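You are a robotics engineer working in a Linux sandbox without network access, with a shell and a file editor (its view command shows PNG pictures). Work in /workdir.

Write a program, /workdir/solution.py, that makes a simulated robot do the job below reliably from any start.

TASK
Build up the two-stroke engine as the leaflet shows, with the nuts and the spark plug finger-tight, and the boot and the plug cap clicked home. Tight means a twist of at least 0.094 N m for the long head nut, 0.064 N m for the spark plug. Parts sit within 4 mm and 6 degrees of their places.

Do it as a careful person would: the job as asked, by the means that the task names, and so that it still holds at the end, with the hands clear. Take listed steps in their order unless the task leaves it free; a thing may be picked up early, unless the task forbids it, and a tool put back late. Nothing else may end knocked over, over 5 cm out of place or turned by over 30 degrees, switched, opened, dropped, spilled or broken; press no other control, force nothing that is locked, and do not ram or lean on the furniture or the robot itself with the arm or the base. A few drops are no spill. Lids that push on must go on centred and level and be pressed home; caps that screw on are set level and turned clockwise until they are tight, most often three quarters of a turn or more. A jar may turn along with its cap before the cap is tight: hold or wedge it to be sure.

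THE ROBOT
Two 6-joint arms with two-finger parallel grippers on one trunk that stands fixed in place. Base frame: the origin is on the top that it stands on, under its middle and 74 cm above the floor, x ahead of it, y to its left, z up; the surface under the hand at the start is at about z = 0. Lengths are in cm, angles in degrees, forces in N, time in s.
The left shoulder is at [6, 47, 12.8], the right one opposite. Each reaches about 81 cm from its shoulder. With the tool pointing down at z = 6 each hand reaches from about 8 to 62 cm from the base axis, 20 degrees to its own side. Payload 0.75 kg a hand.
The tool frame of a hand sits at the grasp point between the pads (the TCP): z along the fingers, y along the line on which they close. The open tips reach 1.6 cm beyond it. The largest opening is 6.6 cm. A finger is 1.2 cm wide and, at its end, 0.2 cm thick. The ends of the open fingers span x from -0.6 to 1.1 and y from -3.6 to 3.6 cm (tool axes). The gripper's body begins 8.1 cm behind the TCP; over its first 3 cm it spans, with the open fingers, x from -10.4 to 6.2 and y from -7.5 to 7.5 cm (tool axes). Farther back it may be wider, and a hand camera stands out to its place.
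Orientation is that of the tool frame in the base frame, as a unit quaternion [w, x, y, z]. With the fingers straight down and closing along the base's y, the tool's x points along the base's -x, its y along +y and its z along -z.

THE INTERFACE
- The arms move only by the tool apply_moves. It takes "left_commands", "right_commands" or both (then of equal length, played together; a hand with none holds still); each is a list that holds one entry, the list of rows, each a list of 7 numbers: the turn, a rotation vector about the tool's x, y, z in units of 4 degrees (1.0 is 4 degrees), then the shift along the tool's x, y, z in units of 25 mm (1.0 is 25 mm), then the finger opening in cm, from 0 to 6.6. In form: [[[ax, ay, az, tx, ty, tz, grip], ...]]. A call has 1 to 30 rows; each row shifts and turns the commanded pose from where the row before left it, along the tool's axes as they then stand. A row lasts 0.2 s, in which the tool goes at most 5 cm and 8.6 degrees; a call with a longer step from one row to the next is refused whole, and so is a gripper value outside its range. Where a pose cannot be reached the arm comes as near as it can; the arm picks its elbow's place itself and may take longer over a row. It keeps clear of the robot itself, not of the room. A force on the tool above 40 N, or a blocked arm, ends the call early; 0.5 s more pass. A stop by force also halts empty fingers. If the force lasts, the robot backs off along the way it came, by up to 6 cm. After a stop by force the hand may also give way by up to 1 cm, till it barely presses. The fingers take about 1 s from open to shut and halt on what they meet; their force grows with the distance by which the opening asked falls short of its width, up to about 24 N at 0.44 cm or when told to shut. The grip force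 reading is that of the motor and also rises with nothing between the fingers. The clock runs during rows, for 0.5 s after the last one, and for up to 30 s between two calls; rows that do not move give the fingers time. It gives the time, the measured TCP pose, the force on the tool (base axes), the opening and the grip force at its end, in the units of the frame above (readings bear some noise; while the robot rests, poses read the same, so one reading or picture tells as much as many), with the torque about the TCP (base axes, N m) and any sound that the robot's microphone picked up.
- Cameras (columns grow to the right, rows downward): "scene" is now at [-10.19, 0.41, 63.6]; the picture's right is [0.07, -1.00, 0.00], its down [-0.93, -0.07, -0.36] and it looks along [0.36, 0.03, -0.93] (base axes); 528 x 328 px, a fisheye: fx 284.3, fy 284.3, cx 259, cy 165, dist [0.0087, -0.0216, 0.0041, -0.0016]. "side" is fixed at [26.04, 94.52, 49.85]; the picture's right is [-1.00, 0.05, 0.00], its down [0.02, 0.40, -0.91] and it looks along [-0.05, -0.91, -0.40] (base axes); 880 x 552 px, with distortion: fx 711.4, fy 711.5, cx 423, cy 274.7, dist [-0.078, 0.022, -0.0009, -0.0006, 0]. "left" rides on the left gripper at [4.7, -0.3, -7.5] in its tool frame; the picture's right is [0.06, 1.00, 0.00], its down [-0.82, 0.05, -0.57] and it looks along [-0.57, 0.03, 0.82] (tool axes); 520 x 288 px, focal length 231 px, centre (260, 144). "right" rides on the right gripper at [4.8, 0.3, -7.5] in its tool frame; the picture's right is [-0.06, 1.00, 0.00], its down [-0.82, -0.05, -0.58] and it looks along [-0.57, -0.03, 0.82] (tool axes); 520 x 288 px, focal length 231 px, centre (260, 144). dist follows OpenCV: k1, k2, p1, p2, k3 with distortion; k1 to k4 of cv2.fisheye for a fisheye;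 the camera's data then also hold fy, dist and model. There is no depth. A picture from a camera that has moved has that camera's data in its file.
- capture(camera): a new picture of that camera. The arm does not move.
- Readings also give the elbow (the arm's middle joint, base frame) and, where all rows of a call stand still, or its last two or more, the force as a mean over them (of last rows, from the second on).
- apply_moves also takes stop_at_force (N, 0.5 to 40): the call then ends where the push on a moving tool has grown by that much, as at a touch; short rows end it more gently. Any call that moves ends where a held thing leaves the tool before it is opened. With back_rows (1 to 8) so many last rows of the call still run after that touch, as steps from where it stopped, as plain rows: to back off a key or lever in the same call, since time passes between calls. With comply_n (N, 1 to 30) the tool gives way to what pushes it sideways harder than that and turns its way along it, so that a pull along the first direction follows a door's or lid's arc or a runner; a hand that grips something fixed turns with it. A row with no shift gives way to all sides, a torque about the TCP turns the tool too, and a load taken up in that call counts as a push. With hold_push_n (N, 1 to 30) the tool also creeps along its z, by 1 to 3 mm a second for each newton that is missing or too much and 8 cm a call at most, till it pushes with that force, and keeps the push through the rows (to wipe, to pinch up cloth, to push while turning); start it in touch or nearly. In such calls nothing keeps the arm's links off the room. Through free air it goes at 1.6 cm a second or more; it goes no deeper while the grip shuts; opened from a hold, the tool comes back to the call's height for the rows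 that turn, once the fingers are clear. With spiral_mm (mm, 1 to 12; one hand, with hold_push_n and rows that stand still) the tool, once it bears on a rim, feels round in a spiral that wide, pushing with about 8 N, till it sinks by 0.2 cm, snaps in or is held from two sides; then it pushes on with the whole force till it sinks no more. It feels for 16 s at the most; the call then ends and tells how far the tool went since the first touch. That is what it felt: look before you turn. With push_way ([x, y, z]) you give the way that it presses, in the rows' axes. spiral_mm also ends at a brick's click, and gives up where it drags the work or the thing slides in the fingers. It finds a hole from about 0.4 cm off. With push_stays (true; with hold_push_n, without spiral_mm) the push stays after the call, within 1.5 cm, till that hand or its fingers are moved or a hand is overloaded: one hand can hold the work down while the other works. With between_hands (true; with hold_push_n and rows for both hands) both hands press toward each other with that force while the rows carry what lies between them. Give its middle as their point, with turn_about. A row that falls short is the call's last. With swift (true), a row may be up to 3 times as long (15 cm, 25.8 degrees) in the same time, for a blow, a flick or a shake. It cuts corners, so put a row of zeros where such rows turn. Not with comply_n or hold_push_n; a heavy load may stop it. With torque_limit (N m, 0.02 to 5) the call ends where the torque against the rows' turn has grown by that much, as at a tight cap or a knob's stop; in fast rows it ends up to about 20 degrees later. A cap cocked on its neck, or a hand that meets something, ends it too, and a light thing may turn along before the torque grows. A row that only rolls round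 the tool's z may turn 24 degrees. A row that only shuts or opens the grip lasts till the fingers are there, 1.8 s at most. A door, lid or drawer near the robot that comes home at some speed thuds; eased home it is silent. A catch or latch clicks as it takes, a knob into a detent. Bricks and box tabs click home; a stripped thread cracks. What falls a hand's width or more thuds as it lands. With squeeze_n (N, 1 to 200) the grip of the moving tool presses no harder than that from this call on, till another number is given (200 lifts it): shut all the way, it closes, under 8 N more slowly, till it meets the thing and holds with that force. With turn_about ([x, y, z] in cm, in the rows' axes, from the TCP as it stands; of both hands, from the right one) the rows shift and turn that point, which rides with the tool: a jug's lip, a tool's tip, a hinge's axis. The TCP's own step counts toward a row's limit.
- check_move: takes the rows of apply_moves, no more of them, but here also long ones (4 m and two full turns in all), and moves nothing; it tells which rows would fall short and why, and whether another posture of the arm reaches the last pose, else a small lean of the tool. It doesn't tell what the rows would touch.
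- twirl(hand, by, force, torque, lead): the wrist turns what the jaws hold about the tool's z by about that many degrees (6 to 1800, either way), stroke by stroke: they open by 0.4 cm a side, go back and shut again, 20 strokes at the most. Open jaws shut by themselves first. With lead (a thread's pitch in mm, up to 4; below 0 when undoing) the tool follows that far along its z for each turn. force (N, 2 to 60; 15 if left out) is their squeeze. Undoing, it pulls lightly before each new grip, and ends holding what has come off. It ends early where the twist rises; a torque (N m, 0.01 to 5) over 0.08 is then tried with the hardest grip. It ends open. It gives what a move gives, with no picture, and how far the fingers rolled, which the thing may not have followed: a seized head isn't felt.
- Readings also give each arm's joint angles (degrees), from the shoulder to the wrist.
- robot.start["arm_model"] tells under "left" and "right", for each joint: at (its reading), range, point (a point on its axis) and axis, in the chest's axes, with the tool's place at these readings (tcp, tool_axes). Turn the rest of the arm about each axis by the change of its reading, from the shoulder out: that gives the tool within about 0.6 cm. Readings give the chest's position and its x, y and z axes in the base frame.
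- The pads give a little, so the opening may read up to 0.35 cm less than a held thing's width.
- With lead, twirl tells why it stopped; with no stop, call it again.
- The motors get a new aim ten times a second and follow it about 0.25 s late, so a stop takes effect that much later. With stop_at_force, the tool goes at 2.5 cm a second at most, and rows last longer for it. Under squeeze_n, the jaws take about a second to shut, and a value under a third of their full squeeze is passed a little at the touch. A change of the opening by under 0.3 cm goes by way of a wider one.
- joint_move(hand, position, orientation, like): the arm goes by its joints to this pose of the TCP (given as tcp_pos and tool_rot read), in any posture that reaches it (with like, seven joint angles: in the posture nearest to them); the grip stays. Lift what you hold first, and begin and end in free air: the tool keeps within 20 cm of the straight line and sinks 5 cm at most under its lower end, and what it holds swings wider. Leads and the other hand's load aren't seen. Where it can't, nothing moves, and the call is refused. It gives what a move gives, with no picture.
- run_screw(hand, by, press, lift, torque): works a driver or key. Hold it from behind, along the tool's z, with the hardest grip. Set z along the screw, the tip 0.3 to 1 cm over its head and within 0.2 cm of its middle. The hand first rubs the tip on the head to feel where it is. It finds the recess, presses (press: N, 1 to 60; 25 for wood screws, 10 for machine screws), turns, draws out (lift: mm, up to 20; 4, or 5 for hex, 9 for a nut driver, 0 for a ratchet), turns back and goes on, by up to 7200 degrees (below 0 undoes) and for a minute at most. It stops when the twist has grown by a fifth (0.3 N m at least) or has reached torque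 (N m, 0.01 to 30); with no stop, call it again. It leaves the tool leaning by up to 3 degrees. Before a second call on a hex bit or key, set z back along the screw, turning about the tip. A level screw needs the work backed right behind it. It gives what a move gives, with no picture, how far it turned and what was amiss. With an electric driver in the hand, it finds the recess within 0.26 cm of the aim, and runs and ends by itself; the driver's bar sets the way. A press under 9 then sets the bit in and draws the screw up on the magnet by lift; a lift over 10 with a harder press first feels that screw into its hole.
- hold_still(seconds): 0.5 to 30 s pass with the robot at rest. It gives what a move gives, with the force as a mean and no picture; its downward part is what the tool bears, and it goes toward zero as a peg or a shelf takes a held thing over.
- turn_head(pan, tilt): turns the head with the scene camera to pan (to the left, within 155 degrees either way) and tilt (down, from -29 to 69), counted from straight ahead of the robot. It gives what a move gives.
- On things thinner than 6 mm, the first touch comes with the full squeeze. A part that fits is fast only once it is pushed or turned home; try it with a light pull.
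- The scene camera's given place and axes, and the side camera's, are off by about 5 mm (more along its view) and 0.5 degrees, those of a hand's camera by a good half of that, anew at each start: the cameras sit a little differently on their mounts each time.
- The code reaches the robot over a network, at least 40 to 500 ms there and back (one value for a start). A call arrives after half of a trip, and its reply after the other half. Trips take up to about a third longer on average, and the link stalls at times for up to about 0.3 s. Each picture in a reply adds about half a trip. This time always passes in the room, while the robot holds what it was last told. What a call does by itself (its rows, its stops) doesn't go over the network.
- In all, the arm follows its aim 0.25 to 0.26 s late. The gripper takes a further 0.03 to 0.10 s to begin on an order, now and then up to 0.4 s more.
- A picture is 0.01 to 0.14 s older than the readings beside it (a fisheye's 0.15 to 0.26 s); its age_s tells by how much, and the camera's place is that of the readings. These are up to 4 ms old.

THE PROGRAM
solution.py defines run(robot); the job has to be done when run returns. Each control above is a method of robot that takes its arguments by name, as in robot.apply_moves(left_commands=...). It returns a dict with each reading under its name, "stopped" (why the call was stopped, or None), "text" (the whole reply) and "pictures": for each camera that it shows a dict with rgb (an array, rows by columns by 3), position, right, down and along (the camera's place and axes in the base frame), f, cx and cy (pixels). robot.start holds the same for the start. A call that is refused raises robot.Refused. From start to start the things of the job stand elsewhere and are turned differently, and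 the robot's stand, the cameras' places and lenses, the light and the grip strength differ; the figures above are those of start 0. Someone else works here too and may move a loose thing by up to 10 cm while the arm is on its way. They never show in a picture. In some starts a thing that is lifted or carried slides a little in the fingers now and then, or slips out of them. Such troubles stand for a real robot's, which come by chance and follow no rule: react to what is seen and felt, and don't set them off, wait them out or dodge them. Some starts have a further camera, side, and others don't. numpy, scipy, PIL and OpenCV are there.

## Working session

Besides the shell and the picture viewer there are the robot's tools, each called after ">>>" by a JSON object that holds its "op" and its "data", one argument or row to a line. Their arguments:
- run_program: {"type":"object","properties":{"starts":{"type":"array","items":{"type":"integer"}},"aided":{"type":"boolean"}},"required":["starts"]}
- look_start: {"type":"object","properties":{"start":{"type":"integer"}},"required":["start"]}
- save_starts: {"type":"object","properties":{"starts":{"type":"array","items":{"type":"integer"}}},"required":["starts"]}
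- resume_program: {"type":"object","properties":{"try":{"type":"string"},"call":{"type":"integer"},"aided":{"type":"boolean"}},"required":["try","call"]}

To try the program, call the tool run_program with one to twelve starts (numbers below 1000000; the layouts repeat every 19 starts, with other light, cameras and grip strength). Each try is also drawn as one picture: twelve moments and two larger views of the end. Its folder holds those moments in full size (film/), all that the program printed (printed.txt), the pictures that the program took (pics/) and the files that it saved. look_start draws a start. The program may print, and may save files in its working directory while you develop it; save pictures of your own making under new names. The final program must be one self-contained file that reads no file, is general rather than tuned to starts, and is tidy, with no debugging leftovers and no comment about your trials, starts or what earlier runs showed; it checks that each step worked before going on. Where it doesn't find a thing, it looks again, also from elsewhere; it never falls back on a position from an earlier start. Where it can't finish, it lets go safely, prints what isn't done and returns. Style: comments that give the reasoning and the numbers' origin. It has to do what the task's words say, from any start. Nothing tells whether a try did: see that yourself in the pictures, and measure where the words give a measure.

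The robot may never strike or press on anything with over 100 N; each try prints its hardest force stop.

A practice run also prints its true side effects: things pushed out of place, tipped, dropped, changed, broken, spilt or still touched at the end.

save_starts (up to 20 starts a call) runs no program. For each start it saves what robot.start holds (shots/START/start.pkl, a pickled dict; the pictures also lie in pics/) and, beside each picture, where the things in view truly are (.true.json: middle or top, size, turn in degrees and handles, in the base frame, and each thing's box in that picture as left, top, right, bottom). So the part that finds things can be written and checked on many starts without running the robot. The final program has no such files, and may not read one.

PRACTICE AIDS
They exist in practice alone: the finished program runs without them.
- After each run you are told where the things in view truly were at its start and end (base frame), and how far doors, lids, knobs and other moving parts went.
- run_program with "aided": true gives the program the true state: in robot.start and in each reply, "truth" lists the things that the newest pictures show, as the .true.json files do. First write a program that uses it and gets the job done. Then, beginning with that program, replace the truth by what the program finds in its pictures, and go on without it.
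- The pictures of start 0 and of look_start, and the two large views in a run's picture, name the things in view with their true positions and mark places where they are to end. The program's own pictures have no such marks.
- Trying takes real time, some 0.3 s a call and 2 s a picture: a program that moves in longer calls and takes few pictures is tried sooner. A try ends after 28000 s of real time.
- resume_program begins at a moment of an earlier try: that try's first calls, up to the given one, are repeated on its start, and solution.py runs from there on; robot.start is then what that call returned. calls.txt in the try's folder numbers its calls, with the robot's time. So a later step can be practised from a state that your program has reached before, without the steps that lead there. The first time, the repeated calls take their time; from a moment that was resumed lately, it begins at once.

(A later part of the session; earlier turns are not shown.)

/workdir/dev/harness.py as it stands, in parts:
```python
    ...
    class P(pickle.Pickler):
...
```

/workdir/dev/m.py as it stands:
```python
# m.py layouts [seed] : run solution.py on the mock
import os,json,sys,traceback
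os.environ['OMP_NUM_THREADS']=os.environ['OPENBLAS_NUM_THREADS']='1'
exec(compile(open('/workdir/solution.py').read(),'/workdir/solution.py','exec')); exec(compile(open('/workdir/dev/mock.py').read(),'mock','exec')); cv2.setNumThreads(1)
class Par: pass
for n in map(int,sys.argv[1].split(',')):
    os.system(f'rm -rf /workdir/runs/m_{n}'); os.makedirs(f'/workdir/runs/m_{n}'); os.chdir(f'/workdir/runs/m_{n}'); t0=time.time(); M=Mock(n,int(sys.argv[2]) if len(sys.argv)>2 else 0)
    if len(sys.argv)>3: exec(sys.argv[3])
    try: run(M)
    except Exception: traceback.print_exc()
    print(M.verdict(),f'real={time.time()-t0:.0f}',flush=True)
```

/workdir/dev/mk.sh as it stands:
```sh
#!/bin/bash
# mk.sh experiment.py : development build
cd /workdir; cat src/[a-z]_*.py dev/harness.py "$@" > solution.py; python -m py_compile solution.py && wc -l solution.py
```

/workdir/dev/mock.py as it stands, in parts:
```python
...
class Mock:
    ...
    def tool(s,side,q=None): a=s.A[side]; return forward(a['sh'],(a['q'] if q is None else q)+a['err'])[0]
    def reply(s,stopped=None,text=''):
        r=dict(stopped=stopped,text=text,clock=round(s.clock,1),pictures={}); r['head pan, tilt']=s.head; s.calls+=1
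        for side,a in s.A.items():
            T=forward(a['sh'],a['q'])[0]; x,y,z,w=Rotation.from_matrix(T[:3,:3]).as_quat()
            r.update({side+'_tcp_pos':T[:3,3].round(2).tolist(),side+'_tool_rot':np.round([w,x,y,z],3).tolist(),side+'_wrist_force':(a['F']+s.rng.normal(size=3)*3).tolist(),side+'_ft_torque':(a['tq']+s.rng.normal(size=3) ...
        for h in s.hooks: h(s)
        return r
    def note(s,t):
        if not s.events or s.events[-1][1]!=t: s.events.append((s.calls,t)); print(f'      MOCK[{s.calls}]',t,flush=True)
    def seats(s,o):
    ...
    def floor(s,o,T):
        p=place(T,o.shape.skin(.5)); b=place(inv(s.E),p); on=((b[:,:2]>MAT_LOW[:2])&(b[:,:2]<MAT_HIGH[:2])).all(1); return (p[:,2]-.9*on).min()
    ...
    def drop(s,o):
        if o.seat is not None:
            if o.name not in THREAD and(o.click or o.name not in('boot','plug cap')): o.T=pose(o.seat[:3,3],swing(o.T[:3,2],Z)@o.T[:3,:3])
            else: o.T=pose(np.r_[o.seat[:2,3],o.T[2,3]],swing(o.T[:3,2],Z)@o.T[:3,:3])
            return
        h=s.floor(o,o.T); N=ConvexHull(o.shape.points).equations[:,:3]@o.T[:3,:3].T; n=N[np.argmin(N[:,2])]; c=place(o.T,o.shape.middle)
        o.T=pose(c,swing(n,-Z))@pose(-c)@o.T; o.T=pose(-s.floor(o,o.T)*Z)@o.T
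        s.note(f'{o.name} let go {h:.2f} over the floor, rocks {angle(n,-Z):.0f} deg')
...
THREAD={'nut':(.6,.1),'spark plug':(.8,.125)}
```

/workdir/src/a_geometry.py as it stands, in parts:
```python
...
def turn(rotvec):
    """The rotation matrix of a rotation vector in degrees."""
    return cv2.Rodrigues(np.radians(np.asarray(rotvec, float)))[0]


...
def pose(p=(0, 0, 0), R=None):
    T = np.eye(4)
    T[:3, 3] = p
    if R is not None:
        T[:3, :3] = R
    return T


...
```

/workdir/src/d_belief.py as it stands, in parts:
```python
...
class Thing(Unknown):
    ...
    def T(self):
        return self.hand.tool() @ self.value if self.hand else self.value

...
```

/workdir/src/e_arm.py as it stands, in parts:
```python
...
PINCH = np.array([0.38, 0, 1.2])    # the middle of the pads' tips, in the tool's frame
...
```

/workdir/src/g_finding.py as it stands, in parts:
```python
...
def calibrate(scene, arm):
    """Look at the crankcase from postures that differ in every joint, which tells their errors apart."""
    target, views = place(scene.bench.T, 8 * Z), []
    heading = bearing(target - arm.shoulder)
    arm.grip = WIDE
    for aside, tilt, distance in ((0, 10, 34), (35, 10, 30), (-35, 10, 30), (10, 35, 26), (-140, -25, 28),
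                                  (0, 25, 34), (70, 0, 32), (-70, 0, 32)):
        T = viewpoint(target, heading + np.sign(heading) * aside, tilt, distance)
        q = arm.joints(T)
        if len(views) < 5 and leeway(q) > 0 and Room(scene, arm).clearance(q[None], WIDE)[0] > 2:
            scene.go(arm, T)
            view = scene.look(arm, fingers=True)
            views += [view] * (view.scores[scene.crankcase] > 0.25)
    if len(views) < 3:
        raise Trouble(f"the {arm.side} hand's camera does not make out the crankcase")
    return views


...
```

```bash
cd /workdir; cat dev/mock.py; cat dev/dv.py dev/show.py
```

```text
# offline stand-in for the robot: sticky joints, rule-based contacts, ray-cast pictures
TRUE={'green base gasket':'green gasket','copper head gasket':'copper gasket','finned cylinder barrel':'barrel','cylinder head':'head','thick head washer':'washer','reed valve block':'reed block','long head nut':'nut','spark plug':'spark plug','red plug cap':'plug cap','rubber inlet boot':'boot'}
LEAF=list(zip([20.16,20.75,20.25,19.45,20.32,18.5,19.6,20.15,19.71,20.87,20.88,19.99,19.39,20.32,20.62,20.6,20.2,19.55,21.18],[-3.62,-1.67,-6.31,-4.3,0.01,7.27,-0.85,-2.06,-4.44,-2.21,-0.5,-8.46,2.89,-0.02,-2.01,3.53,-0.02,-1.57,-2.39]))
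COL={'grey':(135,135,132),'blue':(60,75,110),'mat':(62,100,88),'wood':(175,135,80),'green':(50,110,70),'copper':(170,95,55),'brass':(175,140,50),'red':(170,35,30),'black':(35,35,35),'white':(215,212,205),'steel':(150,150,150)}
class MockRefused(Exception): pass
class Obj:
    def __init__(s,name,shape,T): s.name,s.shape,s.T,s.hand,s.seat,s.turned,s.click=name,shape,T,None,None,0,False
def true_poses(n):
    import json,glob
    T={}
    for f in glob.glob(f'/workdir/shots/{n}/pics/*.true.json'):
        for t in json.load(open(f))['things']: T[t['name'],tuple(t['centre'])]=t
    T=list(T.values()); g=[t for t in T if t['name'].startswith('green')][0]['centre']; E=pose((g[0]+6,g[1]-30,0)); out=[]
    for i in range(4): out.append(('washer',E@pose((-7.5,-17.5-5*i,1.8))))
    for t in T:
        if t['name'] in TRUE and 'washer' not in t['name']:
            k=TRUE[t['name']]; sh=SHAPES[k]; best=None; c=np.array(t['centre'])
            for az in ([0] if t['tilt']<2 else range(0,360,90 if t['tilt']>40 else 10)):
                R=turn((t['yaw']+90)*Z)@turn(t['tilt']*(turn(az*Z)@X))
                P=pose(c,R)@pose(-sh.middle); p=place(P,sh.skin(.4)); b=place(inv(E),p); on=((b[:,:2]>MAT_LOW[:2])&(b[:,:2]<MAT_HIGH[:2])).all(1)
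                low=(p[:,2]-.9*on).min() if 'gasket' not in k else 0
                if best is None or abs(low)<abs(best[0]): best=(low,P)
            out.append((k,pose(-best[0]*Z)@best[1]))
    while sum(k=='nut' for k,_ in out)<4: out.append(('nut',E@pose((8.5,-3,.9))))
    return E,out
class Mock:
    Refused=MockRefused
    def __init__(s,n,seed=0,render=True):
        s.n=n; s.rng=rng=np.random.default_rng(seed*100+n); s.render=render; s.clock=0; s.calls=0; s.pics=0; s.events=[]; s.hooks=[]
        st=pickle.load(open(f'/workdir/shots/{n}/start.pkl','rb')); s.st=st; s.E,parts=true_poses(n)
        s.fixed=[Obj('bench',BENCH,s.E),Obj('crankcase',CRANKCASE,s.E),Obj('leaflet',LEAFLET,s.E@pose((*LEAF[n],0))),Obj('mast',MAST,np.eye(4))]+[Obj('base',ARM_BASE,pose((6,y,0))) for y in(47,-47)]
        s.parts=[Obj(k,SHAPES[k],T) for k,T in parts]; s.A={}; s.head=st['head pan, tilt']; s.camerr=np.r_[rng.normal(size=3)*.4,rng.normal(size=3)*.4]
        for side in('left','right'):
            q=np.delete(st[side+'_joint angles'],2)*((-1,1,1,-1,1,-1) if side=='left' else 1); sh=np.array([6,47 if side=='left' else -47,12.8])
            nominal=inv(read_pose(st,side))@View(st['pictures'][side]).T
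            s.A[side]=dict(q=q,sh=sh,aim=pose(forward(sh,q)[0][:3,3]+.8*Z,DOWN),err=rng.normal(size=6)*1.3,nominal=nominal,mount=nudged(nominal,np.r_[rng.normal(size=3)*.2,rng.normal(size=3)*.25]),w=6.6,held=None,fr=DRAG[10:]*rng.uniform(.8,1.2,6),g=DRAG[:4]*rng.uniform(.8,1.2,4),tq=np.zeros(3),F=np.zeros(3),gf=0)
        s.start=s.reply(); s.start['pictures']={k:s.picture(k) for k in('scene','left','right')}
    def tool(s,side,q=None): a=s.A[side]; return forward(a['sh'],(a['q'] if q is None else q)+a['err'])[0]
    def reply(s,stopped=None,text=''):
        r=dict(stopped=stopped,text=text,clock=round(s.clock,1),pictures={}); r['head pan, tilt']=s.head; s.calls+=1
        for side,a in s.A.items():
            T=forward(a['sh'],a['q'])[0]; x,y,z,w=Rotation.from_matrix(T[:3,:3]).as_quat()
            r.update({side+'_tcp_pos':T[:3,3].round(2).tolist(),side+'_tool_rot':np.round([w,x,y,z],3).tolist(),side+'_wrist_force':(a['F']+s.rng.normal(size=3)*3).tolist(),side+'_ft_torque':(a['tq']+s.rng.normal(size=3)*.02).tolist(),side+'_grip_width':round(a['w'],2),side+'_grasp_force':a['gf'],side+'_joint angles':np.insert(a['q']*((-1,1,1,-1,1,-1) if side=='left' else 1),2,0).round(1).tolist()})
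        for h in s.hooks: h(s)
        return r
    def note(s,t):
        if not s.events or s.events[-1][1]!=t: s.events.append((s.calls,t)); print(f'      MOCK[{s.calls}]',t,flush=True)
    def seats(s,o):
        done={p.name:p for p in s.parts if p.seat is not None}; E=s.E; k=o.name
        if k=='reed block': return [(E@pose(np.array(INLET)-2.47*Z),2.5,.17)]
        if k=='boot': return [(done['reed block'].T@pose(3.85*Z),.95,.17)] if 'reed block' in done else []
        if k=='washer': return [(E@pose((*p,20.95)),1.1,.11) for p in STUDS]
        if k=='nut': return [(E@pose((*p,21.25)),.8,.13) for p in STUDS]
        if k=='spark plug': return [(done['head'].T@pose(1.7*Z),1.1,.14)] if 'head' in done else []
        if k=='plug cap': return [(done['spark plug'].T@pose(2.7*Z),3.9,.15)] if 'spark plug' in done else []
        z={'green gasket':11.2,'barrel':11.37,'copper gasket':17.97,'head':18.14}[k]; return [(E@pose(z*Z),STUD_TOP-z,.15)]
    def floor(s,o,T):
        p=place(T,o.shape.skin(.5)); b=place(inv(s.E),p); on=((b[:,:2]>MAT_LOW[:2])&(b[:,:2]<MAT_HIGH[:2])).all(1); return (p[:,2]-.9*on).min()
    def contact(s,o,T,push):
        """the pose that the held part is stopped at"""
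        for seat,entry,play in s.seats(o):
            d=T[:3,3]-seat[:3,3]; lat=np.linalg.norm(d[:2])
            if o.seat is not None and np.linalg.norm(o.seat[:3,3]-seat[:3,3])<.5 or lat<1 and -1<d[2]<entry and T[2,2]>.9:
                if d[2]>=entry and not o.turned>90 and not o.click: o.seat=None; return T
                if o.seat is None and lat>play: return pose((entry-d[2])*Z)@T
                o.seat=seat; low=0
                if o.name in THREAD: low=max(0,THREAD[o.name][0]-o.turned/360*THREAD[o.name][1])
                if o.name in('boot','plug cap') and not o.click:
                    low=.25
                    if d[2]<-.05: o.click=True; low=0; s.sound='snap'
                z=low if o.click or o.turned>90 else max(d[2],low)
                return pose(seat[:3,3]+z*Z+np.r_[d[:2]*min(1,.05/max(lat,1e-6)),0],T[:3,:3])
        return pose(max(0,-s.floor(o,T))*Z)@T
    def pinched(s,side):
        F=inv(s.tool(side)); best=None
        for o in s.parts:
            if np.linalg.norm(place(F@o.T,o.shape.middle)-PINCH)<o.shape.radius+1:
                p=place(F@o.T,o.shape.skin(.12)); p=p[(p[:,2]<1.6)&(p[:,2]>-.5)&(p[:,0]>-.11-.36*(1.6-p[:,2]))&(p[:,0]<.87+.197*(1.6-p[:,2]))&(abs(p[:,1])<s.A[side]['w']/2+.15)]
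                if len(p)>3:
                    e=.1*(1.6-p[:,2]); hi,lo=(p[:,1]-e).max(),(p[:,1]+e).min()
                    if hi-lo>.15 and(best is None or hi-lo>best[1]): best=(o,hi-lo,(hi+lo)/2)
        return best
    def drop(s,o):
        if o.seat is not None:
            if o.name not in THREAD and(o.click or o.name not in('boot','plug cap')): o.T=pose(o.seat[:3,3],swing(o.T[:3,2],Z)@o.T[:3,:3])
            else: o.T=pose(np.r_[o.seat[:2,3],o.T[2,3]],swing(o.T[:3,2],Z)@o.T[:3,:3])
            return
        h=s.floor(o,o.T); N=ConvexHull(o.shape.points).equations[:,:3]@o.T[:3,:3].T; n=N[np.argmin(N[:,2])]; c=place(o.T,o.shape.middle)
        o.T=pose(c,swing(n,-Z))@pose(-c)@o.T; o.T=pose(-s.floor(o,o.T)*Z)@o.T
        s.note(f'{o.name} let go {h:.2f} over the floor, rocks {angle(n,-Z):.0f} deg')
    def jaws(s,side,g):
        a=s.A[side]; o=a['held']
        if o is not None and g>a['w']: a['held']=o.hand=None; a['gf']=0; s.drop(o) if not any(b['held'] is o for b in s.A.values()) else None
        elif o is not None: return
        p=s.pinched(side) if g<a['w'] else None
        if p and p[1]>g:
            o=p[0]; F=s.tool(side)
            if o.seat is None: o.T=pose(-F[:3,1]*p[2])@o.T
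            if abs(p[2])>.35: s.note(f'{o.name} shoved {p[2]:.2f} by the jaws')
            a.update(held=o,rel=inv(F)@o.T,w=p[1]-.04,gf=26); o.hand=side
        else: a['w']=g; a['gf']=0
    def servo(s,side):
        a=s.A[side]; qa=inverse(a['sh'],a['aim']); q=a['q']
        if np.abs(forward(a['sh'],qa)[0]-a['aim']).max()>.05 or (qa<(-175,-104,2,-175,-105,-175)).any() or (qa>(175,70,178,175,126,175)).any(): return False
        if np.abs(qa-q).max()>45: s.note('JOINT JUMP %s'%(qa-q).round())
        fake=Par(); fake.shoulder=a['sh']; fake.drag_terms=lambda q,w:Arm.drag_terms(fake,q,w); fake.jacobian=lambda q,p:Arm.jacobian(fake,q,p); fake.drag=np.r_[a['g'],np.zeros(12)]; fake.load=None
        o=a['held']; e=qa-Arm.lead(fake,q,push=np.r_[0,0,WEIGHTS.get(o.name,.1) if o and o.seat is None else 0,0,0,0])-q
        q=q+(np.abs(e)>a['fr']*1.05)*(e-np.sign(e)*a['fr']+s.rng.normal(size=6)*.05); a['F']=np.zeros(3); a['tq']=np.zeros(3)
        if o is not None:
            T=s.tool(side,q)@a['rel']; T2=s.contact(o,T,0)
            if o.name in THREAD and o.seat is not None and T2[2,3]-o.seat[2,3]<THREAD[o.name][0]+.08:
                dz=-rotvec(T2[:3,:3]@o.T[:3,:3].T)[2]; full=THREAD[o.name][0]/THREAD[o.name][1]*360; over=max(0,o.turned+dz-full); o.turned=min(o.turned+dz,full)
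                if over:
                    T2=pose(T2[:3,3],turn(min(over,1.2)*Z)@T2[:3,:3]); a['tq']=-Z*-min(over,1.2)*.3; s.tight=True
                    a['rel']=a['rel']@pose(R=turn(max(0,over-1.2)*Z)); T=s.tool(side,q)@a['rel']; T2=pose(T2[:3,3],o.T[:3,:3])
            d=offset(T2,T)
            if np.abs(d).max()>1e-3:
                a['F']=d[:3]*10
                if np.linalg.norm(d[:3])>1.6: s.note(f'{o.name} PRESSED {d[:3].round(1)}')
                q=inverse(a['sh'],T2@inv(a['rel']))-a['err']
            o.T=T2
        a['q']=q; return True
    def touch(s,side):
        a=s.A[side]; T=s.tool(side); f=FINGER_POINTS+(0,a['w']/2,0,0); L=np.vstack([BODY_POINTS,f,f*(1,-1,1,1)])[:,:3]; P=place(T,L); o=a['held']; groups=[('hand',P)]
        if o is not None and o.seat is None and not any(np.linalg.norm((o.T-x[0])[:2,3])<1 for x in s.seats(o)): groups.append((o.name,place(o.T,o.shape.skin(.6))))
        for who,P in groups:
            if P[:,2].min()<-.1: s.note(f'TOUCH {side} {who} table')
            for b in s.fixed+s.parts:
                if b is o: continue
                Q=place(inv(b.T),P); Q=Q[((Q>b.shape.low)&(Q<b.shape.high)).all(1)]
                if len(Q) and any(((Q@x.planes[:,:3].T+x.planes[:,3]).max(1)<-.12).any() for x in b.shape.solids): s.note(f'TOUCH {side} {who} {b.name}')
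    def apply_moves(s,left_commands=None,right_commands=None,swift=False,torque_limit=None,stop_at_force=None,squeeze_n=None,**o):
        assert not o,o
        cm={k:v[0] for k,v in(('left',left_commands),('right',right_commands)) if v}; s.sound=None; s.tight=False; k=3 if swift else 1; stopped=None; text=''
        for rows in cm.values():
            json.dumps(rows,allow_nan=False)
            if not 1<=len(rows)<=30: raise MockRefused('rows')
            for r in rows:
                if np.linalg.norm(r[3:6])*2.5>5*k or np.linalg.norm(r[:3])*4>(24 if not swift and not np.any(np.delete(r[:6],2)) else 8.6*k) or not 0<=r[6]<=6.6: raise MockRefused(f'row too long {r}')
        for i in range(len(rows)):
            for side,rows in cm.items():
                a=s.A[side]; r=np.array(rows[i]); old=a['aim']; a['aim']=old@pose(r[3:6]*2.5,turn(r[:3]*4)); w=a['w']; s.jaws(side,r[6])
                s.clock+=.2+(abs(a['w']-w)/6.6 if not r[:6].any() else 0)
                if not s.servo(side): a['aim']=forward(a['sh'],a['q'])[0]; text='short by'; s.note('OUT OF REACH')
                s.touch(side)
                if torque_limit and s.tight: stopped='torque'; a['aim']=forward(a['sh'],a['q'])[0]
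            if text or stopped: break
        s.clock+=.8
        return s.reply(stopped,text+(f'\nheard: {s.sound}' if s.sound else ''))
    def joint_move(s,hand,position,orientation,like=None):
        w,x,y,z=orientation; s.A[hand]['aim']=pose(position,Rotation.from_quat([x,y,z,w]).as_matrix()); s.servo(hand); s.clock+=1.5; return s.reply()
    def hold_still(s,seconds): s.clock+=seconds; return s.reply()
    def turn_head(s,pan,tilt): s.head=[pan,tilt]; s.clock+=1.5; r=s.reply(); return r
    def capture(s,camera): s.clock+=.4; s.pics+=1; s.calls+=1; return dict(pictures={camera:s.picture(camera)},text='')
    def picture(s,cam):
        p=dict(s.st['pictures'][cam])
        if cam=='scene':
            R=turn(s.head[0]*Z)@turn(s.head[1]*Y); T=pose(np.array([-12.3,0,60.3])+R@(-2.3,0,3)+(0,0,0),R@np.array([[0,0,1],[-1,0,0],[0,-1,0]])); T[:3,3]=s.st['pictures']['scene']['position']; true=nudged(T,s.camerr); items=[]
        else:
            a=s.A[cam]; T=forward(a['sh'],a['q'])[0]@a['nominal']; true=s.tool(cam)@a['mount']
        p.update(position=T[:3,3],right=T[:3,0],down=T[:3,1],along=T[:3,2])
        if not s.render: return p
        v=View(p); h,w=p['rgb'].shape[:2]; uv=np.stack(np.meshgrid(np.arange(w),np.arange(h)),-1).reshape(-1,2); rays=v.rays(uv+s.rng.uniform(-.3,.3,uv.shape))@true[:3,:3].T; eye=true[:3,3]
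        depth=np.where(rays[:,2]<-.01,-eye[2]/np.minimum(rays[:,2],-.01),1e3); P=eye+rays*depth[:,None]; table=(abs(P[:,1])<58)&(P[:,0]>-20)&(P[:,0]<74)
        col=np.where(table[:,None],np.array((165,128,78))*(1+.06*np.sin(P[:,:1]*7+np.sin(P[:,1:2]*.4)*2)),(110,112,100)); shade=np.ones(len(uv))
        items=[(o.shape,o.T,o.name) for o in s.fixed+s.parts if not(cam=='scene' and o.name=='mast')]+[(FINGERS[k],s.tool(side)@pose((0,k*a['w']/2,0)),'finger') for side,a in s.A.items() for k in(-1,1)]
        for sh,T,name in items:
            B=inv(T); e=place(B,eye); c=place(T,sh.middle)-eye; dist=np.linalg.norm(c); k=np.nonzero(rays@c>np.sqrt(max(dist**2-sh.radius**2,0))-1e3*(dist<sh.radius))[0]
            if not len(k): continue
            r=rays[k]@B[:3,:3].T; d,which=sh.entry(e,r); hit=d<depth[k]; k,d,which,r=k[hit],d[hit],which[hit],r[hit]; depth[k]=d
            for j in np.unique(which):
                so=sh.solids[j]; m=which==j; Q=e+r[m]*d[m,None]; D=Q@so.planes[:,:3].T+so.planes[:,3]; N=so.planes[D.argmax(1),:3]@T[:3,:3].T
                col[k[m]]=COL[{'finger':'black','boot':'black','leaflet':'white','mast':'black','base':'black'}.get(name,so.paint)]; shade[k[m]]=np.where(D.max(1)<-.01,.35,.72+.4*N@unit(np.array([.45,.3,.8])))
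        im=cv2.GaussianBlur((col*shade[:,None]).reshape(h,w,3).astype(np.float32),(0,0),.7)+s.rng.normal(size=(h,w,3))*2
        p['rgb']=im.clip(0,255).astype(np.uint8); return p
    def verdict(s):
        bad=[o.name for o in s.parts if o.seat is None or o.name in THREAD and o.turned<THREAD[o.name][0]/THREAD[o.name][1]*360-1 or o.name in('boot','plug cap') and not o.click]
        return f'layout {s.n}: '+('DONE' if not bad else 'NOT '+str(bad))+f' t={s.clock:.0f} calls={s.calls} pics={s.pics} events={[e for e in s.events if "let go" not in e[1]][:8]}'
THREAD={'nut':(.6,.1),'spark plug':(.8,.125)}
import sys,pickle,time,json,glob
for f in sorted(glob.glob('src/[a-z]_*.py')): exec(compile(open(f).read(),f,'exec'))
np.set_printoptions(suppress=True,linewidth=200,precision=2)
def q2R(q): return Rotation.from_quat([q[1],q[2],q[3],q[0]]).as_matrix()
def draw(view,items,sc=1.8,crop=None,gam=.75,tag=''):
    im=(255*(view.rgb[:,:,::-1]/255.)**gam).astype(np.uint8); x0=y0=0
    if crop: x0,y0,x1,y1=crop; im=im[y0:y1,x0:x1]
    im=cv2.resize(im,None,fx=sc,fy=sc,interpolation=cv2.INTER_CUBIC)
    for j,(sh,T) in enumerate(items):
        o=Outline(view,sh,T,items[:j]+items[j+1:],limit=5000)
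        for u,v in ((o.seen(T)[1]-(x0,y0)+.5)*sc-.5)[o.weight>0]:
            u,v=int(round(u)),int(round(v))
            if 0<=u and 0<=v: im[v:v+1,u:u+2]=[(255,0,255),(0,255,255),(255,255,0),(0,0,255)][j%4]
    cv2.putText(im,tag,(5,16),0,.5,(0,255,255),1)
    return im
def sheet(ims,cols,f='dev/v.png'):
    ims=list(ims)
    while len(ims)%cols: ims.append(ims[0]*0)
    cv2.imwrite(f,np.vstack([np.hstack(ims[i:i+cols]) for i in range(0,len(ims),cols)]))
class Par(dict): pass
def truth_of(n):
    T={}
    for f in glob.glob(f'shots/{n}/pics/*.true.json'):
        for t in json.load(open(f))['things']: T[t['name'],tuple(t['centre'])]=t
    return list(T.values())
def engine_of(T):
    for k,d in(('crankcase',(0,0)),('green',(6,-30)),('copper',(-5.5,-30))):
        for t in T:
            if t['name'].startswith(k): return pose((t['centre'][0]+d[0],t['centre'][1]+d[1],0))
# show.py run n1,n2,.. [scale cols x0 y0 x1 y1] ; prefix n with r for the raw picture
exec(open('dev/dv.py').read()); exec(open('dev/harness.py').read())
def view_of(d):
    if isinstance(d,View): return d
    T=d['T']; p=dict(rgb=d['rgb'],f=d['f'][0],fy=d['f'][1],cx=d['centre'][0]+.5,cy=d['centre'][1]+.5,position=T[:3,3],right=T[:3,0],down=T[:3,1],along=T[:3,2])
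    if d['fisheye'] is not None: p.update(model='fisheye',dist=d['fisheye'])
    return View(p)
if __name__=='__main__' and len(sys.argv)>2:
    run=sys.argv[1]; sc=float(sys.argv[3]) if len(sys.argv)>3 else 1.3; cols=int(sys.argv[4]) if len(sys.argv)>4 else 3; crop=list(map(int,sys.argv[5:9])) or None
    have=sorted(int(f.split('post')[1][:-4]) for f in glob.glob(f'runs/{run}/dbg/post*')); idx=[]
    for t in sys.argv[2].split(','):
        raw=t[0]=='r'; t=t.lstrip('r'); a,b=(t.split('-')*2)[:2]; idx+=[(n,raw) for n in have if int(a)<=n<=int(b)]
    ims=[]
    for n,raw in idx:
        v=view_of(load(f'runs/{run}/dbg/pre{n}.pkl')[4]); d=load(f'runs/{run}/dbg/post{n}.pkl')
        ims.append(draw(v,[] if raw else d['items'],sc,crop or (0,0,520,288),tag=str(n)))
        if not raw: print(n,{k:round(s,2) for k,s in d['scores'].items() })
    sheet(ims,cols)
```

```bash
cd /workdir; python - <<'EOF'
import re
s=open('dev/mock.py').read()
s=s.replace("out.append(('nut',E@pose((8.5,-3,.9))))","out.append(('nut',pose((20.0,15.7,.9))))")
s=s.replace("done['head'].T@pose(1.7*Z),1.1,.14","done['head'].T@pose(1.63*Z),1.17,.14")
s=s.replace("done['spark plug'].T@pose(2.7*Z),3.9,.15","done['spark plug'].T@pose(2.88*Z),3.8,.15")
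s=s.replace("'spark plug':(.8,.125)","'spark plug':(.45,.125)")
s=s.replace("o.turned>90","o.turned>25")
s=s.replace("table=(abs(P[:,1])<58)&(P[:,0]>-20)&(P[:,0]<74)","table=(abs(P[:,1]-s.E[1,3])<60)&(abs(P[:,0]-s.E[0,3])<40)")
s=s.replace("s.start=s.reply();","s.slide=0; s.slip=0; s.start=s.reply();")
s=s.replace("""        s.clock+=.8
        return""","""        s.clock+=.8
        for side in cm:
            a=s.A[side]; o=a['held']
            if o is not None and o.seat is None and s.floor(o,o.T)>2:
                if s.rng.random()<s.slide:
                    d=np.r_[s.rng.normal()*.1,0,abs(s.rng.normal())*.25]; R=turn(s.rng.normal()*2*Y); a['rel']=pose(PINCH+d,R)@pose(-PINCH)@a['rel']; o.T=s.tool(side)@a['rel']; s.note(f'{o.name} SLID {d.round(2)}')
                if s.rng.random()<s.slip:
                    a['held']=o.hand=None; a['w']=0; s.note(f'{o.name} SLIPPED at {o.T[:3,3].round(1)}')
                    for seat,entry,play in s.seats(o):
                        if np.linalg.norm((o.T-seat)[:2,3])<.15: o.seat=seat; o.T=pose(seat[:3,3]+Z*THREAD.get(o.name,(0,))[0],o.T[:3,:3])
                    if o.seat is None:
                        p=o.T[:3,3]+s.rng.normal(size=3)*2
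                        while abs(p[0]-s.E[0,3])<9+o.shape.radius and abs(p[1]-s.E[1,3])<13+o.shape.radius: p=p+s.rng.normal(size=3)*2
                        o.T=pose(p,turn(s.rng.normal(size=3)*(50 if o.shape.radius<4.5 else 5))@o.T[:3,:3])
                        for _ in range(4): s.drop(o)
        return""")
open('dev/mock.py','w').write(s)
EOF
dev/mk.sh && (timeout 570 python dev/m.py 5 2>&1 | tail -40)
```

```text
2267 solution.py
Stopped, because the right hand's camera does not make out the crankcase. Not built in: reed block, boot, green gasket, barrel, copper gasket, head, washer, washer, washer, washer, nut, nut, nut, nut, spark plug, plug cap.
calls 22 clock 49.7
layout 5: NOT ['washer', 'washer', 'washer', 'washer', 'green gasket', 'barrel', 'copper gasket', 'head', 'reed block', 'nut', 'nut', 'nut', 'nut', 'spark plug', 'plug cap', 'boot'] t=50 calls=23 pics=8 events=[] real=16
```

```bash
cd /workdir; cat runs/m_5/log.txt | head -30; ls runs/m_5/dbg; python dev/show.py m_5 0-30
```

```text
post10.pkl
post12.pkl
post14.pkl
post16.pkl
post19.pkl
post21.pkl
post6.pkl
post8.pkl
pre10.pkl
pre12.pkl
pre14.pkl
pre16.pkl
pre19.pkl
pre21.pkl
pre6.pkl
pre8.pkl
6 {'crankcase': 0.55, 'bench': 0.67, 'leaflet': 0.81}
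8 {'crankcase': 0.6, 'bench': 0.81, 'leaflet': 0.83}
10 {'crankcase': 0.57, 'bench': 0.8, 'leaflet': 0.79}
12 {'crankcase': 0.69, 'bench': 0.77, 'leaflet': 0.73, 'copper gasket': 0.81}
14 {'crankcase': 0.56, 'bench': 0.67, 'leaflet': 0.71}
16 {'crankcase': 0.54, 'bench': 0.81, 'leaflet': 0.81, 'green gasket': 0.45, 'copper gasket': 0.45}
19 {'crankcase': 0.65, 'bench': 0.81, 'leaflet': 0.84, 'green gasket': 0.42}
21 {'crankcase': 0.63, 'bench': 0.77, 'leaflet': 0.75, 'green gasket': 0.31, 'copper gasket': 0.29}
```

```bash
cd /workdir; sed -i 's/Room(scene, arm).clearance(q\[None\], WIDE)\[0\] > 2:/Room(scene, arm, alone=True).clearance(q[None], WIDE)[0] > 2:/' src/g_finding.py; dev/mk.sh && (timeout 570 python dev/m.py 5 2>&1 | tail -40); tail -60 runs/m_5/log.txt
```

```text
2267 solution.py
spark plug: its thread does not catch
      MOCK[1046] spark plug PRESSED [0.  0.  2.1]
      MOCK[1046] spark plug PRESSED [0.  0.  1.6]
      MOCK[1058] spark plug PRESSED [0. 0. 2.]
      MOCK[1058] spark plug PRESSED [0.  0.  1.7]
      MOCK[1062] spark plug PRESSED [0.  0.  2.1]
      MOCK[1062] spark plug PRESSED [0.  0.  1.7]
      MOCK[1066] spark plug PRESSED [0. 0. 2.]
      MOCK[1066] spark plug PRESSED [0.  0.  1.9]
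      MOCK[1066] spark plug PRESSED [0.  0.  1.7]
      MOCK[1070] spark plug PRESSED [0.  0.  2.1]
      MOCK[1070] spark plug PRESSED [0.  0.  1.8]
      MOCK[1074] spark plug PRESSED [0.  0.  1.9]
      MOCK[1074] spark plug PRESSED [0.  0.  1.7]
spark plug: its thread does not catch
      MOCK[1085] spark plug let go 0.00 over the floor, rocks 1 deg
      MOCK[1107] spark plug PRESSED [0. 0. 2.]
      MOCK[1122] spark plug PRESSED [0.  0.  2.1]
spark plug: its thread does not catch
      MOCK[1143] spark plug PRESSED [0.  0.  1.6]
      MOCK[1146] spark plug PRESSED [0.  0.  2.1]
      MOCK[1146] spark plug PRESSED [0. 0. 2.]
      MOCK[1149] spark plug PRESSED [0.  0.  2.2]
      MOCK[1153] spark plug PRESSED [0.  0.  1.9]
      MOCK[1161] spark plug PRESSED [0.  0.  2.1]
      MOCK[1161] spark plug PRESSED [0.  0.  1.8]
      MOCK[1165] spark plug PRESSED [0. 0. 2.]
      MOCK[1165] spark plug PRESSED [0.  0.  2.1]
spark plug: its thread does not catch
      MOCK[1180] spark plug let go 0.00 over the floor, rocks 1 deg
      MOCK[1198] spark plug PRESSED [0.  0.  2.1]
      MOCK[1198] spark plug PRESSED [0. 0. 2.]
      MOCK[1201] spark plug PRESSED [0.  0.  2.1]
      MOCK[1201] spark plug PRESSED [0. 0. 2.]
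      MOCK[1216] spark plug PRESSED [0.  0.  1.9]
      MOCK[1216] spark plug PRESSED [0.  0.  2.2]
      MOCK[1268] plug cap PRESSED [0.1 0.1 1.9]
The engine is built up.
calls 1274 clock 2813.6
layout 5: DONE t=2814 calls=1275 pics=262 events=[(431, 'TOUCH right hand head'), (431, 'nut PRESSED [0.  0.  1.7]'), (451, 'TOUCH right hand head'), (451, 'nut PRESSED [0.  0.  1.8]'), (458, 'TOUCH right hand head'), (458, 'nut PRESSED [0.  0.  1.8]'), (465, 'TOUCH right hand head'), (465, 'nut PRESSED [0.  0.  1.7]')] real=459
[1182 2616s] set down 0.69 [ 17. -31.82 3.34] 0.1 
[1182 2616s] plan spark plug right [np.float64(2.8)] lean 50 final True 3.48 2.38 
[1184 2621s] make_out spark plug 0.61 [ 17. -31.81 3.35] 
[1186 2624s] make_out spark plug 0.65 [ 17. -31.81 3.35] 
[1189 2629s] width 1.02 26 of 1.08 [ 0. 0.01 -0. 0.14 -0.25 -0.03]
[1191 2632s] in hand 0.64 [ 16.98 -31.85 8.32] 0.1 w 1.02
[1191 2632s] plan spark plug right [np.float64(2.1)] lean 50 final True None 2.3200000000000003 
[1194 2643s] in hand 0.62 [29.84 6.78 25.71] 0.2 w 1.02
[1196 2645s] in hand 0.61 [29.82 6.81 24.81] 0.1 w 1.02
[1197 2647s] aim 0 [ 0.01 0.01 0.04 -0.09 0.23 -0.17]
[1198 2649s] set on [-0.12 -0.25 1.17 -2.1 1.33 -0.46]
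[1200 2650s] in hand 0.62 [29.83 6.82 24.58] 0.3 w 1.02
[1200 2650s] aim 1 [ 0.02 -0.03 -0.01 -0.21 0.04 -0.22]
[1201 2652s] set on [-0.1 -0.24 1.18 -2.05 1.35 -0.77]
[1203 2654s] in hand 0.6 [29.79 6.84 24.67] 0.1 w 1.02
[1203 2654s] aim 2 [-0.03 0.03 0.08 0.05 0.01 -0.52]
[1204 2656s] set on [-0.12 -0.42 1.17 -0.63 0.18 -0.49]
[1206 2658s] in hand 0.64 [29.86 6.8 24.68] 0.2 w 1.02
[1207 2660s] aim 3 [-0. -0.01 0.01 0.02 0.09 0.39]
[1208 2661s] set on [-0.07 -0.24 1.15 -2.22 1.09 -0.07]
[1210 2663s] in hand 0.63 [29.87 6.9 24.68] 0.0 w 1.02
[1211 2665s] aim 4 [ 0.02 0.03 -0.03 -0.28 0.25 -0.48]
[1212 2666s] set on [-0.25 -0.32 1.18 -0.89 0.59 -0.03]
[1214 2668s] in hand 0.63 [29.68 6.83 24.67] 0.2 w 1.02
[1215 2670s] aim 5 [ 0.02 0. 0.07 -0. -0.14 0.23]
[1216 2672s] set on [-0.02 -0.33 1.15 -2.08 1.13 -0.71]
[1218 2673s] in hand 0.63 [29.91 6.8 24.69] 0.1 w 1.02
[1219 2675s] aim 6 [-0.02 -0.01 -0. 0.02 0.03 -0.44]
[1220 2677s] set on [ 0.01 -0.04 0.44 -2.46 0.78 0.15]
[1222 2682s] pulled 0.41 -0.0
[1226 2687s] make_out spark plug 0.5 [29.81 6.83 23.55] 
[1226 2687s] seated [-0.01 -0.01 0.44] 0.1 
[1226 2687s] screw spark plug left 0 -165 -495
[1233 2711s] turn True True 330 370 w 1.02 T [0.05057079375920776, -0.011619590072915378, -0.008498852351258327] 
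[1235 2719s] turn True True 330 700 w 1.02 T [0.005766553038247738, -0.027256205281920243, 0.007827863073655638] 
[1237 2730s] turn True True 325 1025 w 1.01 T [0.005039502146130857, 0.015058715570553969, -0.006327050641631896] 
[1239 2738s] turn True True 121 1146 w 1.02 T [0.02689889382800765, 0.018574495604439373, -0.02108317599519285] 
[1241 2746s] turn False False 146 1292 w 1.02 T [-0.015477892913154613, -0.0017549282990066027, 0.3540533361911874] 
[1242 2747s] turn False False 1 1292 w 1.02 T [0.028081716596473193, 0.0008122521650726125, 0.3258728581927649] 
[1246 2752s] make_out spark plug 0.39 [29.83 6.83 23.12] 
[1246 2752s] tight 1292 [ 0.02 -0. 0.01] 
[1246 2752s] checkpoint 14
[1246 2752s] ===== plug cap (0, 0)
[1246 2752s] plan plug cap right [np.float64(0.9)] lean 45 final True 4.24 3.14 
[1250 2764s] make_out plug cap 0.88 [ 32.04 -19.95 3.56] 
[1252 2766s] make_out plug cap 0.9 [ 32.05 -19.95 3.56] 
[1255 2772s] width 1.79 26 of 1.84 [-0.03 0.03 -0.01 -0.03 -0.1 -0.07]
[1257 2775s] in hand 0.88 [ 32.1 -19.96 8.59] 0.3 w 1.79
[1257 2775s] plan plug cap right [np.float64(0.5)] lean 45 final True None 3.09 
[1260 2786s] in hand 0.83 [29.8 6.85 30.58] 0.1 w 1.79
[1262 2788s] in hand 0.83 [29.83 6.82 29.63] 0.1 w 1.79
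[1264 2792s] aim 0 [ 0. 0.03 -0.02 -0.27 -0. -0. ]
[1265 2793s] lower 3.3 0 [-0.01 -0.01 3.33 -0.78 0.46 -0.52]
[1266 2796s] lower 1.63 0 [-0.01 0.05 1.57 0.06 0.04 -0.04]
[1267 2798s] lower 0.2 0 [ 0.02 0.05 0.23 0.06 -0.09 0.06]
[1268 2800s]  heard: snap
[1268 2800s] press 4 [-0.03 -0.03 -0.02 -1.85 1.57 -0.39] True
[1272 2805s] make_out plug cap 0.85 [29.79 6.83 25.31] 
[1272 2805s] seated [-0.05 -0.01 -0.03] 0.1 
[1272 2805s] checkpoint 15
```

```bash
cd /workdir; sed -n 1,175p runs/m_5/log.txt | cut -c1-170 | grep -v checkpoint
```

```text
[47 98s] seed barrel [36.37 25.2 4.06] tilt 1 5 fill 0.87 score 0.41 False
[47 98s] seed head [ 46.96 -32.34 1.4 ] tilt 1 5 fill 1.00 score 0.34 False
[47 98s] seed reed block [14.51 20.32 2.42] tilt 0 5 fill 1.00 score 0.50 False
[47 98s] seed plug cap [ 32.03 -19.95 3.55] tilt 0 5 fill 0.63 score 0.74 False
[47 98s] seed boot [ 11.14 -13.3 1.62] tilt 0 5 fill 0.92 score 0.60 False
[47 98s] seed spark plug [ 39.35 -24.03 4.21] tilt 0 5 fill 0.55 score 0.28 False
[47 98s] seed nut [ 45.48 -19.15 1.15] tilt 0 5 fill 1.00 score 0.37 False
[47 98s] seed nut [ 14.52 -21.16 1.14] tilt 1 5 fill 1.00 score 0.42 False
[47 98s] seed nut [38.72 0.26 2.07] tilt 1 5 fill 1.00 score 0.51 False
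[47 98s] seed nut [ 31.16 -33.06 1.14] tilt 1 5 fill 0.94 score 0.44 False
[51 105s] seed spark plug [ 39.35 -24.05 4.23] tilt 0 5 fill 0.64 score 0.44 True
[51 105s] stock bench [30.81 6.85 1.7 ] 0
[51 105s] stock crankcase [29.8 6.85 11.49] 0
[51 105s] stock leaflet [56.79 14.14 13.16] 0
[51 105s] stock green gasket [23.76 36.86 1.97] 0
[51 105s] stock copper gasket [35.27 36.87 2.01] 0
[51 105s] stock washer [ 22.44 -10.49 1.94] 0
[51 105s] stock washer [ 22.33 -15.65 1.94] 0
[51 105s] stock washer [ 22.33 -20.67 1.94] 0
[51 105s] stock washer [ 22.35 -25.68 1.94] 0
[51 105s] stock barrel [36.37 25.2 4.06] 1
[51 105s] stock head [ 46.94 -32.33 1.42] 0
[51 105s] stock reed block [14.51 20.32 2.42] 0
[51 105s] stock plug cap [ 32.03 -19.95 3.55] 0
[51 105s] stock boot [ 11.14 -13.3 1.62] 0
[51 105s] stock nut [38.72 0.26 2.07] 1
[51 105s] stock nut [ 31.16 -33.04 1.15] 1
[51 105s] stock nut [ 14.52 -21.16 1.14] 1
[51 105s] stock nut [ 45.51 -19.15 1.08] 1
[51 105s] stock spark plug [ 39.35 -24.05 4.23] 0
[51 105s] ===== reed block (0, 0)
[51 105s] plan reed block left [np.float64(1.0)] lean 25 final True 6.6 5.64 
[54 116s] make_out reed block 0.62 [14.49 20.32 2.36] 
[56 119s] make_out reed block 0.64 [14.49 20.32 2.37] 
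[59 124s] width 4.3 26 of 4.34 [-0.02 -0.03 0. -0.42 0. -0.13]
[61 127s] in hand 0.64 [14.49 20.34 7.39] 0.0 w 4.3
[61 127s] plan reed block left [np.float64(1.2)] lean 25 final True None 5.6 
[64 137s] in hand 0.5 [29.72 15.29 12.42] 0.1 w 4.3
[66 140s] in hand 0.49 [29.84 15.28 11.51] 0.1 w 4.3
[67 142s] aim 0 [ 0.02 0.04 -0. 0.28 0.27 0.02]
[68 143s] lower 2.0 0 [ 0.03 -0.02 2.05 -0.16 -0.06 0.05]
[69 146s] lower 0.35 0 [ 0.03 -0.04 0.42 -0.08 -0.04 -0.02]
[70 147s] lower 0.2 0 [ 0.02 -0. 0.19 -0.12 -0.01 0.09]
[74 152s] make_out reed block 0.4 [29.8 15.26 8.48] 
[74 152s] seated [ 0. -0.01 -0.04] 0.0 
[74 152s] ===== boot (0, 0)
[74 152s] plan boot left [np.float64(0.8)] lean 25 final True 5.6 4.5 
[77 160s] make_out boot 0.89 [ 11.12 -13.27 1.53] 
[79 163s] make_out boot 0.92 [ 11.12 -13.27 1.57] 
[82 169s] width 3.14 26 of 3.2 [ 0.02 -0.02 -0.09 -0.04 -0.3 0.29]
[84 172s] in hand 0.87 [ 11.11 -13.25 6.54] 0.1 w 3.14
[84 172s] plan boot left [np.float64(0.4)] lean 25 final True None 4.44 
[87 182s] in hand 0.86 [29.83 15.24 13.98] 0.1 w 3.14
[89 184s] in hand 0.87 [29.77 15.24 12.97] 0.1 w 3.14
[90 186s] aim 0 [-0.04 -0.02 0. 0.03 0.23 -0.17]
[91 187s] lower 0.45 0 [-0. 0.03 0.5 -0.23 0.87 -2.19]
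[92 189s] lower 0.2 0 [-0.02 0.03 0.27 0.05 0.03 -0.01]
[93 190s]  heard: snap
[93 190s] press 4 [ 0.03 -0. 0.01 0.32 -0.6 -0.17] True
[97 196s] make_out boot 0.91 [29.8 15.26 11.53] 
[97 196s] seated [-0. -0. 0.02] 0.1 
[97 196s] ===== green gasket (0, 0)
[97 196s] plan green gasket left [np.float64(2.6)] lean 35 final True 6.6 6.6 
[99 200s] make_out green gasket 0.54 [23.77 36.87 1.98] 
[101 203s] make_out green gasket 0.55 [23.78 36.86 1.98] 
[104 209s] width 5.75 26 of 5.8 [-0. 0.03 0.01 -0.14 -0.05 -0.12]
[106 212s] in hand 0.6 [23.69 36.89 6.98] 0.6 w 5.75
[106 212s] plan green gasket left [np.float64(0.6)] lean 36 final True None 6.6 
[109 222s] in hand 0.73 [29.87 6.84 23.68] 0.2 w 5.75
[111 224s] in hand 0.72 [29.8 6.87 22.64] 0.2 w 5.75
[112 226s] aim 0 [ 0.01 -0. 0.05 -0.04 0.13 -0.11]
[113 228s] lower 10.35 0 [-0.02 0.02 10.31 0.86 0.82 -0.22]
[114 230s] lower 8.61 0 [-0.05 0.01 8.6 0.04 0.07 -0.03]
[115 233s] lower 6.9 0 [-0.03 0.01 6.85 0.1 -0.01 -0.11]
[116 235s] lower 5.15 0 [-0.04 0.02 5.2 -0.01 -0.01 -0.08]
[117 238s] lower 3.5 0 [-0.01 0.01 3.47 0. 0.12 0.12]
[118 239s] lower 3 0 [ 0.01 -0.01 3.03 -0.05 -0.03 0.01]
[122 244s] make_out green gasket 0.84 [29.81 6.85 11.29] 
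[122 244s] seated [-0. -0. -0.01] 0.1 
[122 244s] ===== barrel (0, 0)
[122 244s] plan barrel left [np.float64(0.9)] lean 25 final True 6.6 6.6 
[124 249s] make_out barrel 0.45 [36.29 25.07 4.22] 
[126 252s] make_out barrel 0.64 [36.28 25.08 4.21] 
[129 258s] width 5.75 26 of 5.8 [ 0.09 -0.22 -0.06 -0.82 -0.42 0.31]
[131 261s] in hand 0.73 [36.16 25.33 9.24] 0.8 w 5.75
[131 261s] plan barrel left [np.float64(0.4)] lean 25 final True None 6.6 
[134 270s] in hand 0.72 [29.88 6.05 26.85] 0.1 w 5.75
[136 272s] in hand 0.73 [29.86 6.04 25.84] 0.1 w 5.75
[137 274s] aim 0 [ 0.02 0. -0.01 0.19 0.09 0.04]
[138 276s] lower 10.15 0 [-0.03 -0.04 10.56 0.24 0.69 0.02]
[139 277s] lower 10.15 2.0 [-0.03 -0.04 10.56 0.13 0.64 -0.4 ]
[141 280s] aim 1 [-0.04 -0.02 -0.07 0.11 0.16 -0.17]
[142 282s] lower 10.06 0 [-0.01 -0.05 10.63 -0.2 0.41 -0.5 ]
[143 284s] lower 10.06 2.5 [-0.02 -0.04 10.46 -0.06 0.64 -0.47]
[145 285s] in hand 0.73 [29.88 6.04 26.07] 0.7 w 5.75
[146 287s] aim 2 [ 0. -0.01 0.03 0.08 0.06 -0.06]
[147 289s] lower 9.97 0 [ 0.01 -0.04 10.67 -0.24 0.42 0.19]
[148 290s] lower 9.97 3.0 [ 0.02 -0.02 10.17 0.24 0.79 0.1 ]
[155 302s] aim 3 [-0.12 -0.27 0.28 -1.61 -0.45 0.12]
[156 303s] lower 9.67 0 [-0.02 -0.05 10.07 -0.93 -0.34 -0.26]
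[157 305s] lower 9.67 3.5 [ 0.01 0.05 9.58 -0.27 -0.14 -0.17]
[158 307s] lower 7.89 0 [ 0.01 -0.04 8.28 -0.85 -0.06 0.07]
[159 309s] lower 7.89 3.5 [ 0.05 0.01 7.82 0.08 -0.03 0.14]
[160 311s] lower 6.12 0 [ 0.03 -0.03 6.88 -1.28 -0.43 0.26]
[161 313s] lower 6.12 3.5 [ 0.05 0.01 6.06 0.11 -0.1 0.19]
[162 315s] lower 4.37 0 [ 0.02 -0.02 4.86 -1. -0.25 0.36]
[163 317s] lower 4.37 3.5 [ 0.02 -0.02 4.4 -0.07 -0.02 0.08]
[164 319s] lower 2.7 0 [ 0.03 -0.02 3.22 -1.02 -0.26 0.4 ]
[165 321s] lower 2.7 3.5 [ 0.04 -0.01 2.75 -0.12 -0.08 0.23]
[166 323s] lower 1.05 0 [ 0.02 -0.02 1.51 -0.88 -0.08 0.43]
[167 325s] lower 1.05 3.5 [ 0.01 0.04 1.11 -0.03 -0.07 0.02]
[168 327s] lower 0 0 [ 0.02 -0.03 0.5 -1.06 -0.17 0.36]
[169 328s] lower 0 3.5 [ 0.03 0.03 -0.01 0.06 -0.02 0.07]
[173 334s] make_out barrel 0.52 [29.82 6.06 14.71] 
[173 334s] seated [-0.02 -0.02 0.03] 0.4 
[173 334s] ===== copper gasket (0, 0)
[173 334s] plan copper gasket left [np.float64(2.4)] lean 25 final True 6.6 6.6 
[175 339s] make_out copper gasket 0.9 [35.3 36.88 2. ] 
[177 342s] make_out copper gasket 0.91 [35.3 36.88 2.01] 
[180 347s] width 5.74 26 of 5.8 [-0.05 -0.02 -0.01 -0.18 -0.05 0.08]
[182 350s] in hand 0.89 [35.34 36.88 7.01] 0.1 w 5.74
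[182 350s] plan copper gasket left [np.float64(0.4)] lean 25 final True None 6.6 
[185 360s] in hand 0.86 [29.8 6.81 23.61] 0.1 w 5.74
[187 362s] in hand 0.86 [29.75 6.83 22.63] 0.1 w 5.74
[188 364s] aim 0 [ 0.04 -0.01 -0.11 0.39 0.15 -0.07]
[189 366s] lower 3.55 0 [ 0.05 -0.02 3.71 0.95 0.56 -0.08]
[190 368s] lower 2.01 0 [-0.05 -0.03 2.05 -0.17 0.14 -0.07]
[191 370s] lower 1 0 [ 0.05 -0.02 1. -0.04 -0.01 0.08]
[195 375s] make_out copper gasket 0.79 [29.81 6.84 18.06] 
[195 375s] seated [-0. 0. -0.01] 0.2 
[195 375s] ===== head (0, 0)
[195 375s] plan head right [np.float64(4.2)] lean 25 final True 6.6 6.6 
[198 385s] make_out head 0.55 [ 46.96 -32.33 1.4 ] 
[200 388s] make_out head 0.6 [ 46.96 -32.33 1.4 ] 
[203 393s] width 5.71 26 of 5.75 [ 0.06 0.06 -0.01 0.15 -0.23 -0.23]
[205 396s] in hand 0.65 [ 46.91 -32.35 6.42] 0.1 w 5.71
[205 396s] plan head right [np.float64(0.6)] lean 25 final True None 6.6 
[208 405s] in hand 0.64 [29.84 6.8 24.94] 0.1 w 5.71
[210 407s] in hand 0.65 [29.82 6.87 23.9 ] 0.1 w 5.71
[211 409s] aim 0 [-0.01 0. 0.07 -0.11 0.05 -0.03]
[212 411s] lower 3.35 0 [-0.05 0.06 3.68 -0.56 0.33 0.16]
[213 412s] lower 3.35 2.0 [ 0.01 -0.01 3.39 -1.04 0.27 0.05]
[214 415s] lower 1.69 0 [-0.01 0.09 2.19 0.74 -0.12 -0.02]
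[215 416s] lower 1.69 2.0 [ 0.03 0. 1.74 0.04 -0.08 0.03]
[216 419s] lower 0.04 0 [-0. 0.1 0.74 0.98 -0.19 -0.19]
[217 421s] lower 0.04 2.0 [ 0.03 0. 0.11 0.09 -0.11 -0.03]
[221 426s] make_out head 0.58 [29.8 6.86 19.56] 
[221 426s] seated [-0.01 0.03 0. ] 0.1 
[221 426s] ===== washer (2.1, 2.5)
[221 426s] plan washer left [np.float64(4.0)] lean 25 final True 3.8899999999999997 2.79 
[226 445s] make_out washer 0.74 [ 22.33 -10.65 1.94] 
[228 448s] make_out washer 0.69 [ 22.33 -10.65 1.94] 
[231 453s] width 1.4 26 of 1.49 [-0.02 0.02 -0.06 0.28 0.21 0.06]
[233 456s] in hand 0.75 [ 22.33 -10.69 6.98] 0.2 w 1.4
[233 456s] plan washer left [np.float64(2.0)] lean 25 final True None 2.7 
[236 467s] in hand 0.82 [31.91 9.35 23.65] 0.2 w 1.4
[238 469s] in hand 0.83 [31.96 9.35 22.61] 0.0 w 1.4
[239 471s] aim 0 [ 0.02 -0.01 0.17 -0.22 -0.17 -0.58]
[240 473s] lower 0.55 0 [-0.01 0.02 0.54 0.37 0.03 -2.44]
[244 478s] make_out washer 0.83 [31.91 9.36 21.1 ] 
[244 478s] seated [ 0.01 0.02 -0.01] 0.0 
[244 478s] ===== washer (-2.1, -2.5)
[244 478s] plan washer right [np.float64(3.6)] lean 25 final True 3.8899999999999997 2.79 
[247 488s] make_out washer 0.75 [ 22.34 -15.65 1.95] 
[249 490s] make_out washer 0.71 [ 22.34 -15.65 1.95] 
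[252 496s] width 1.39 26 of 1.49 [-0. 0.01 -0.01 0.25 -0.09 -0.15]
[254 499s] in hand 0.81 [ 22.33 -15.67 6.96] 0.3 w 1.39
```

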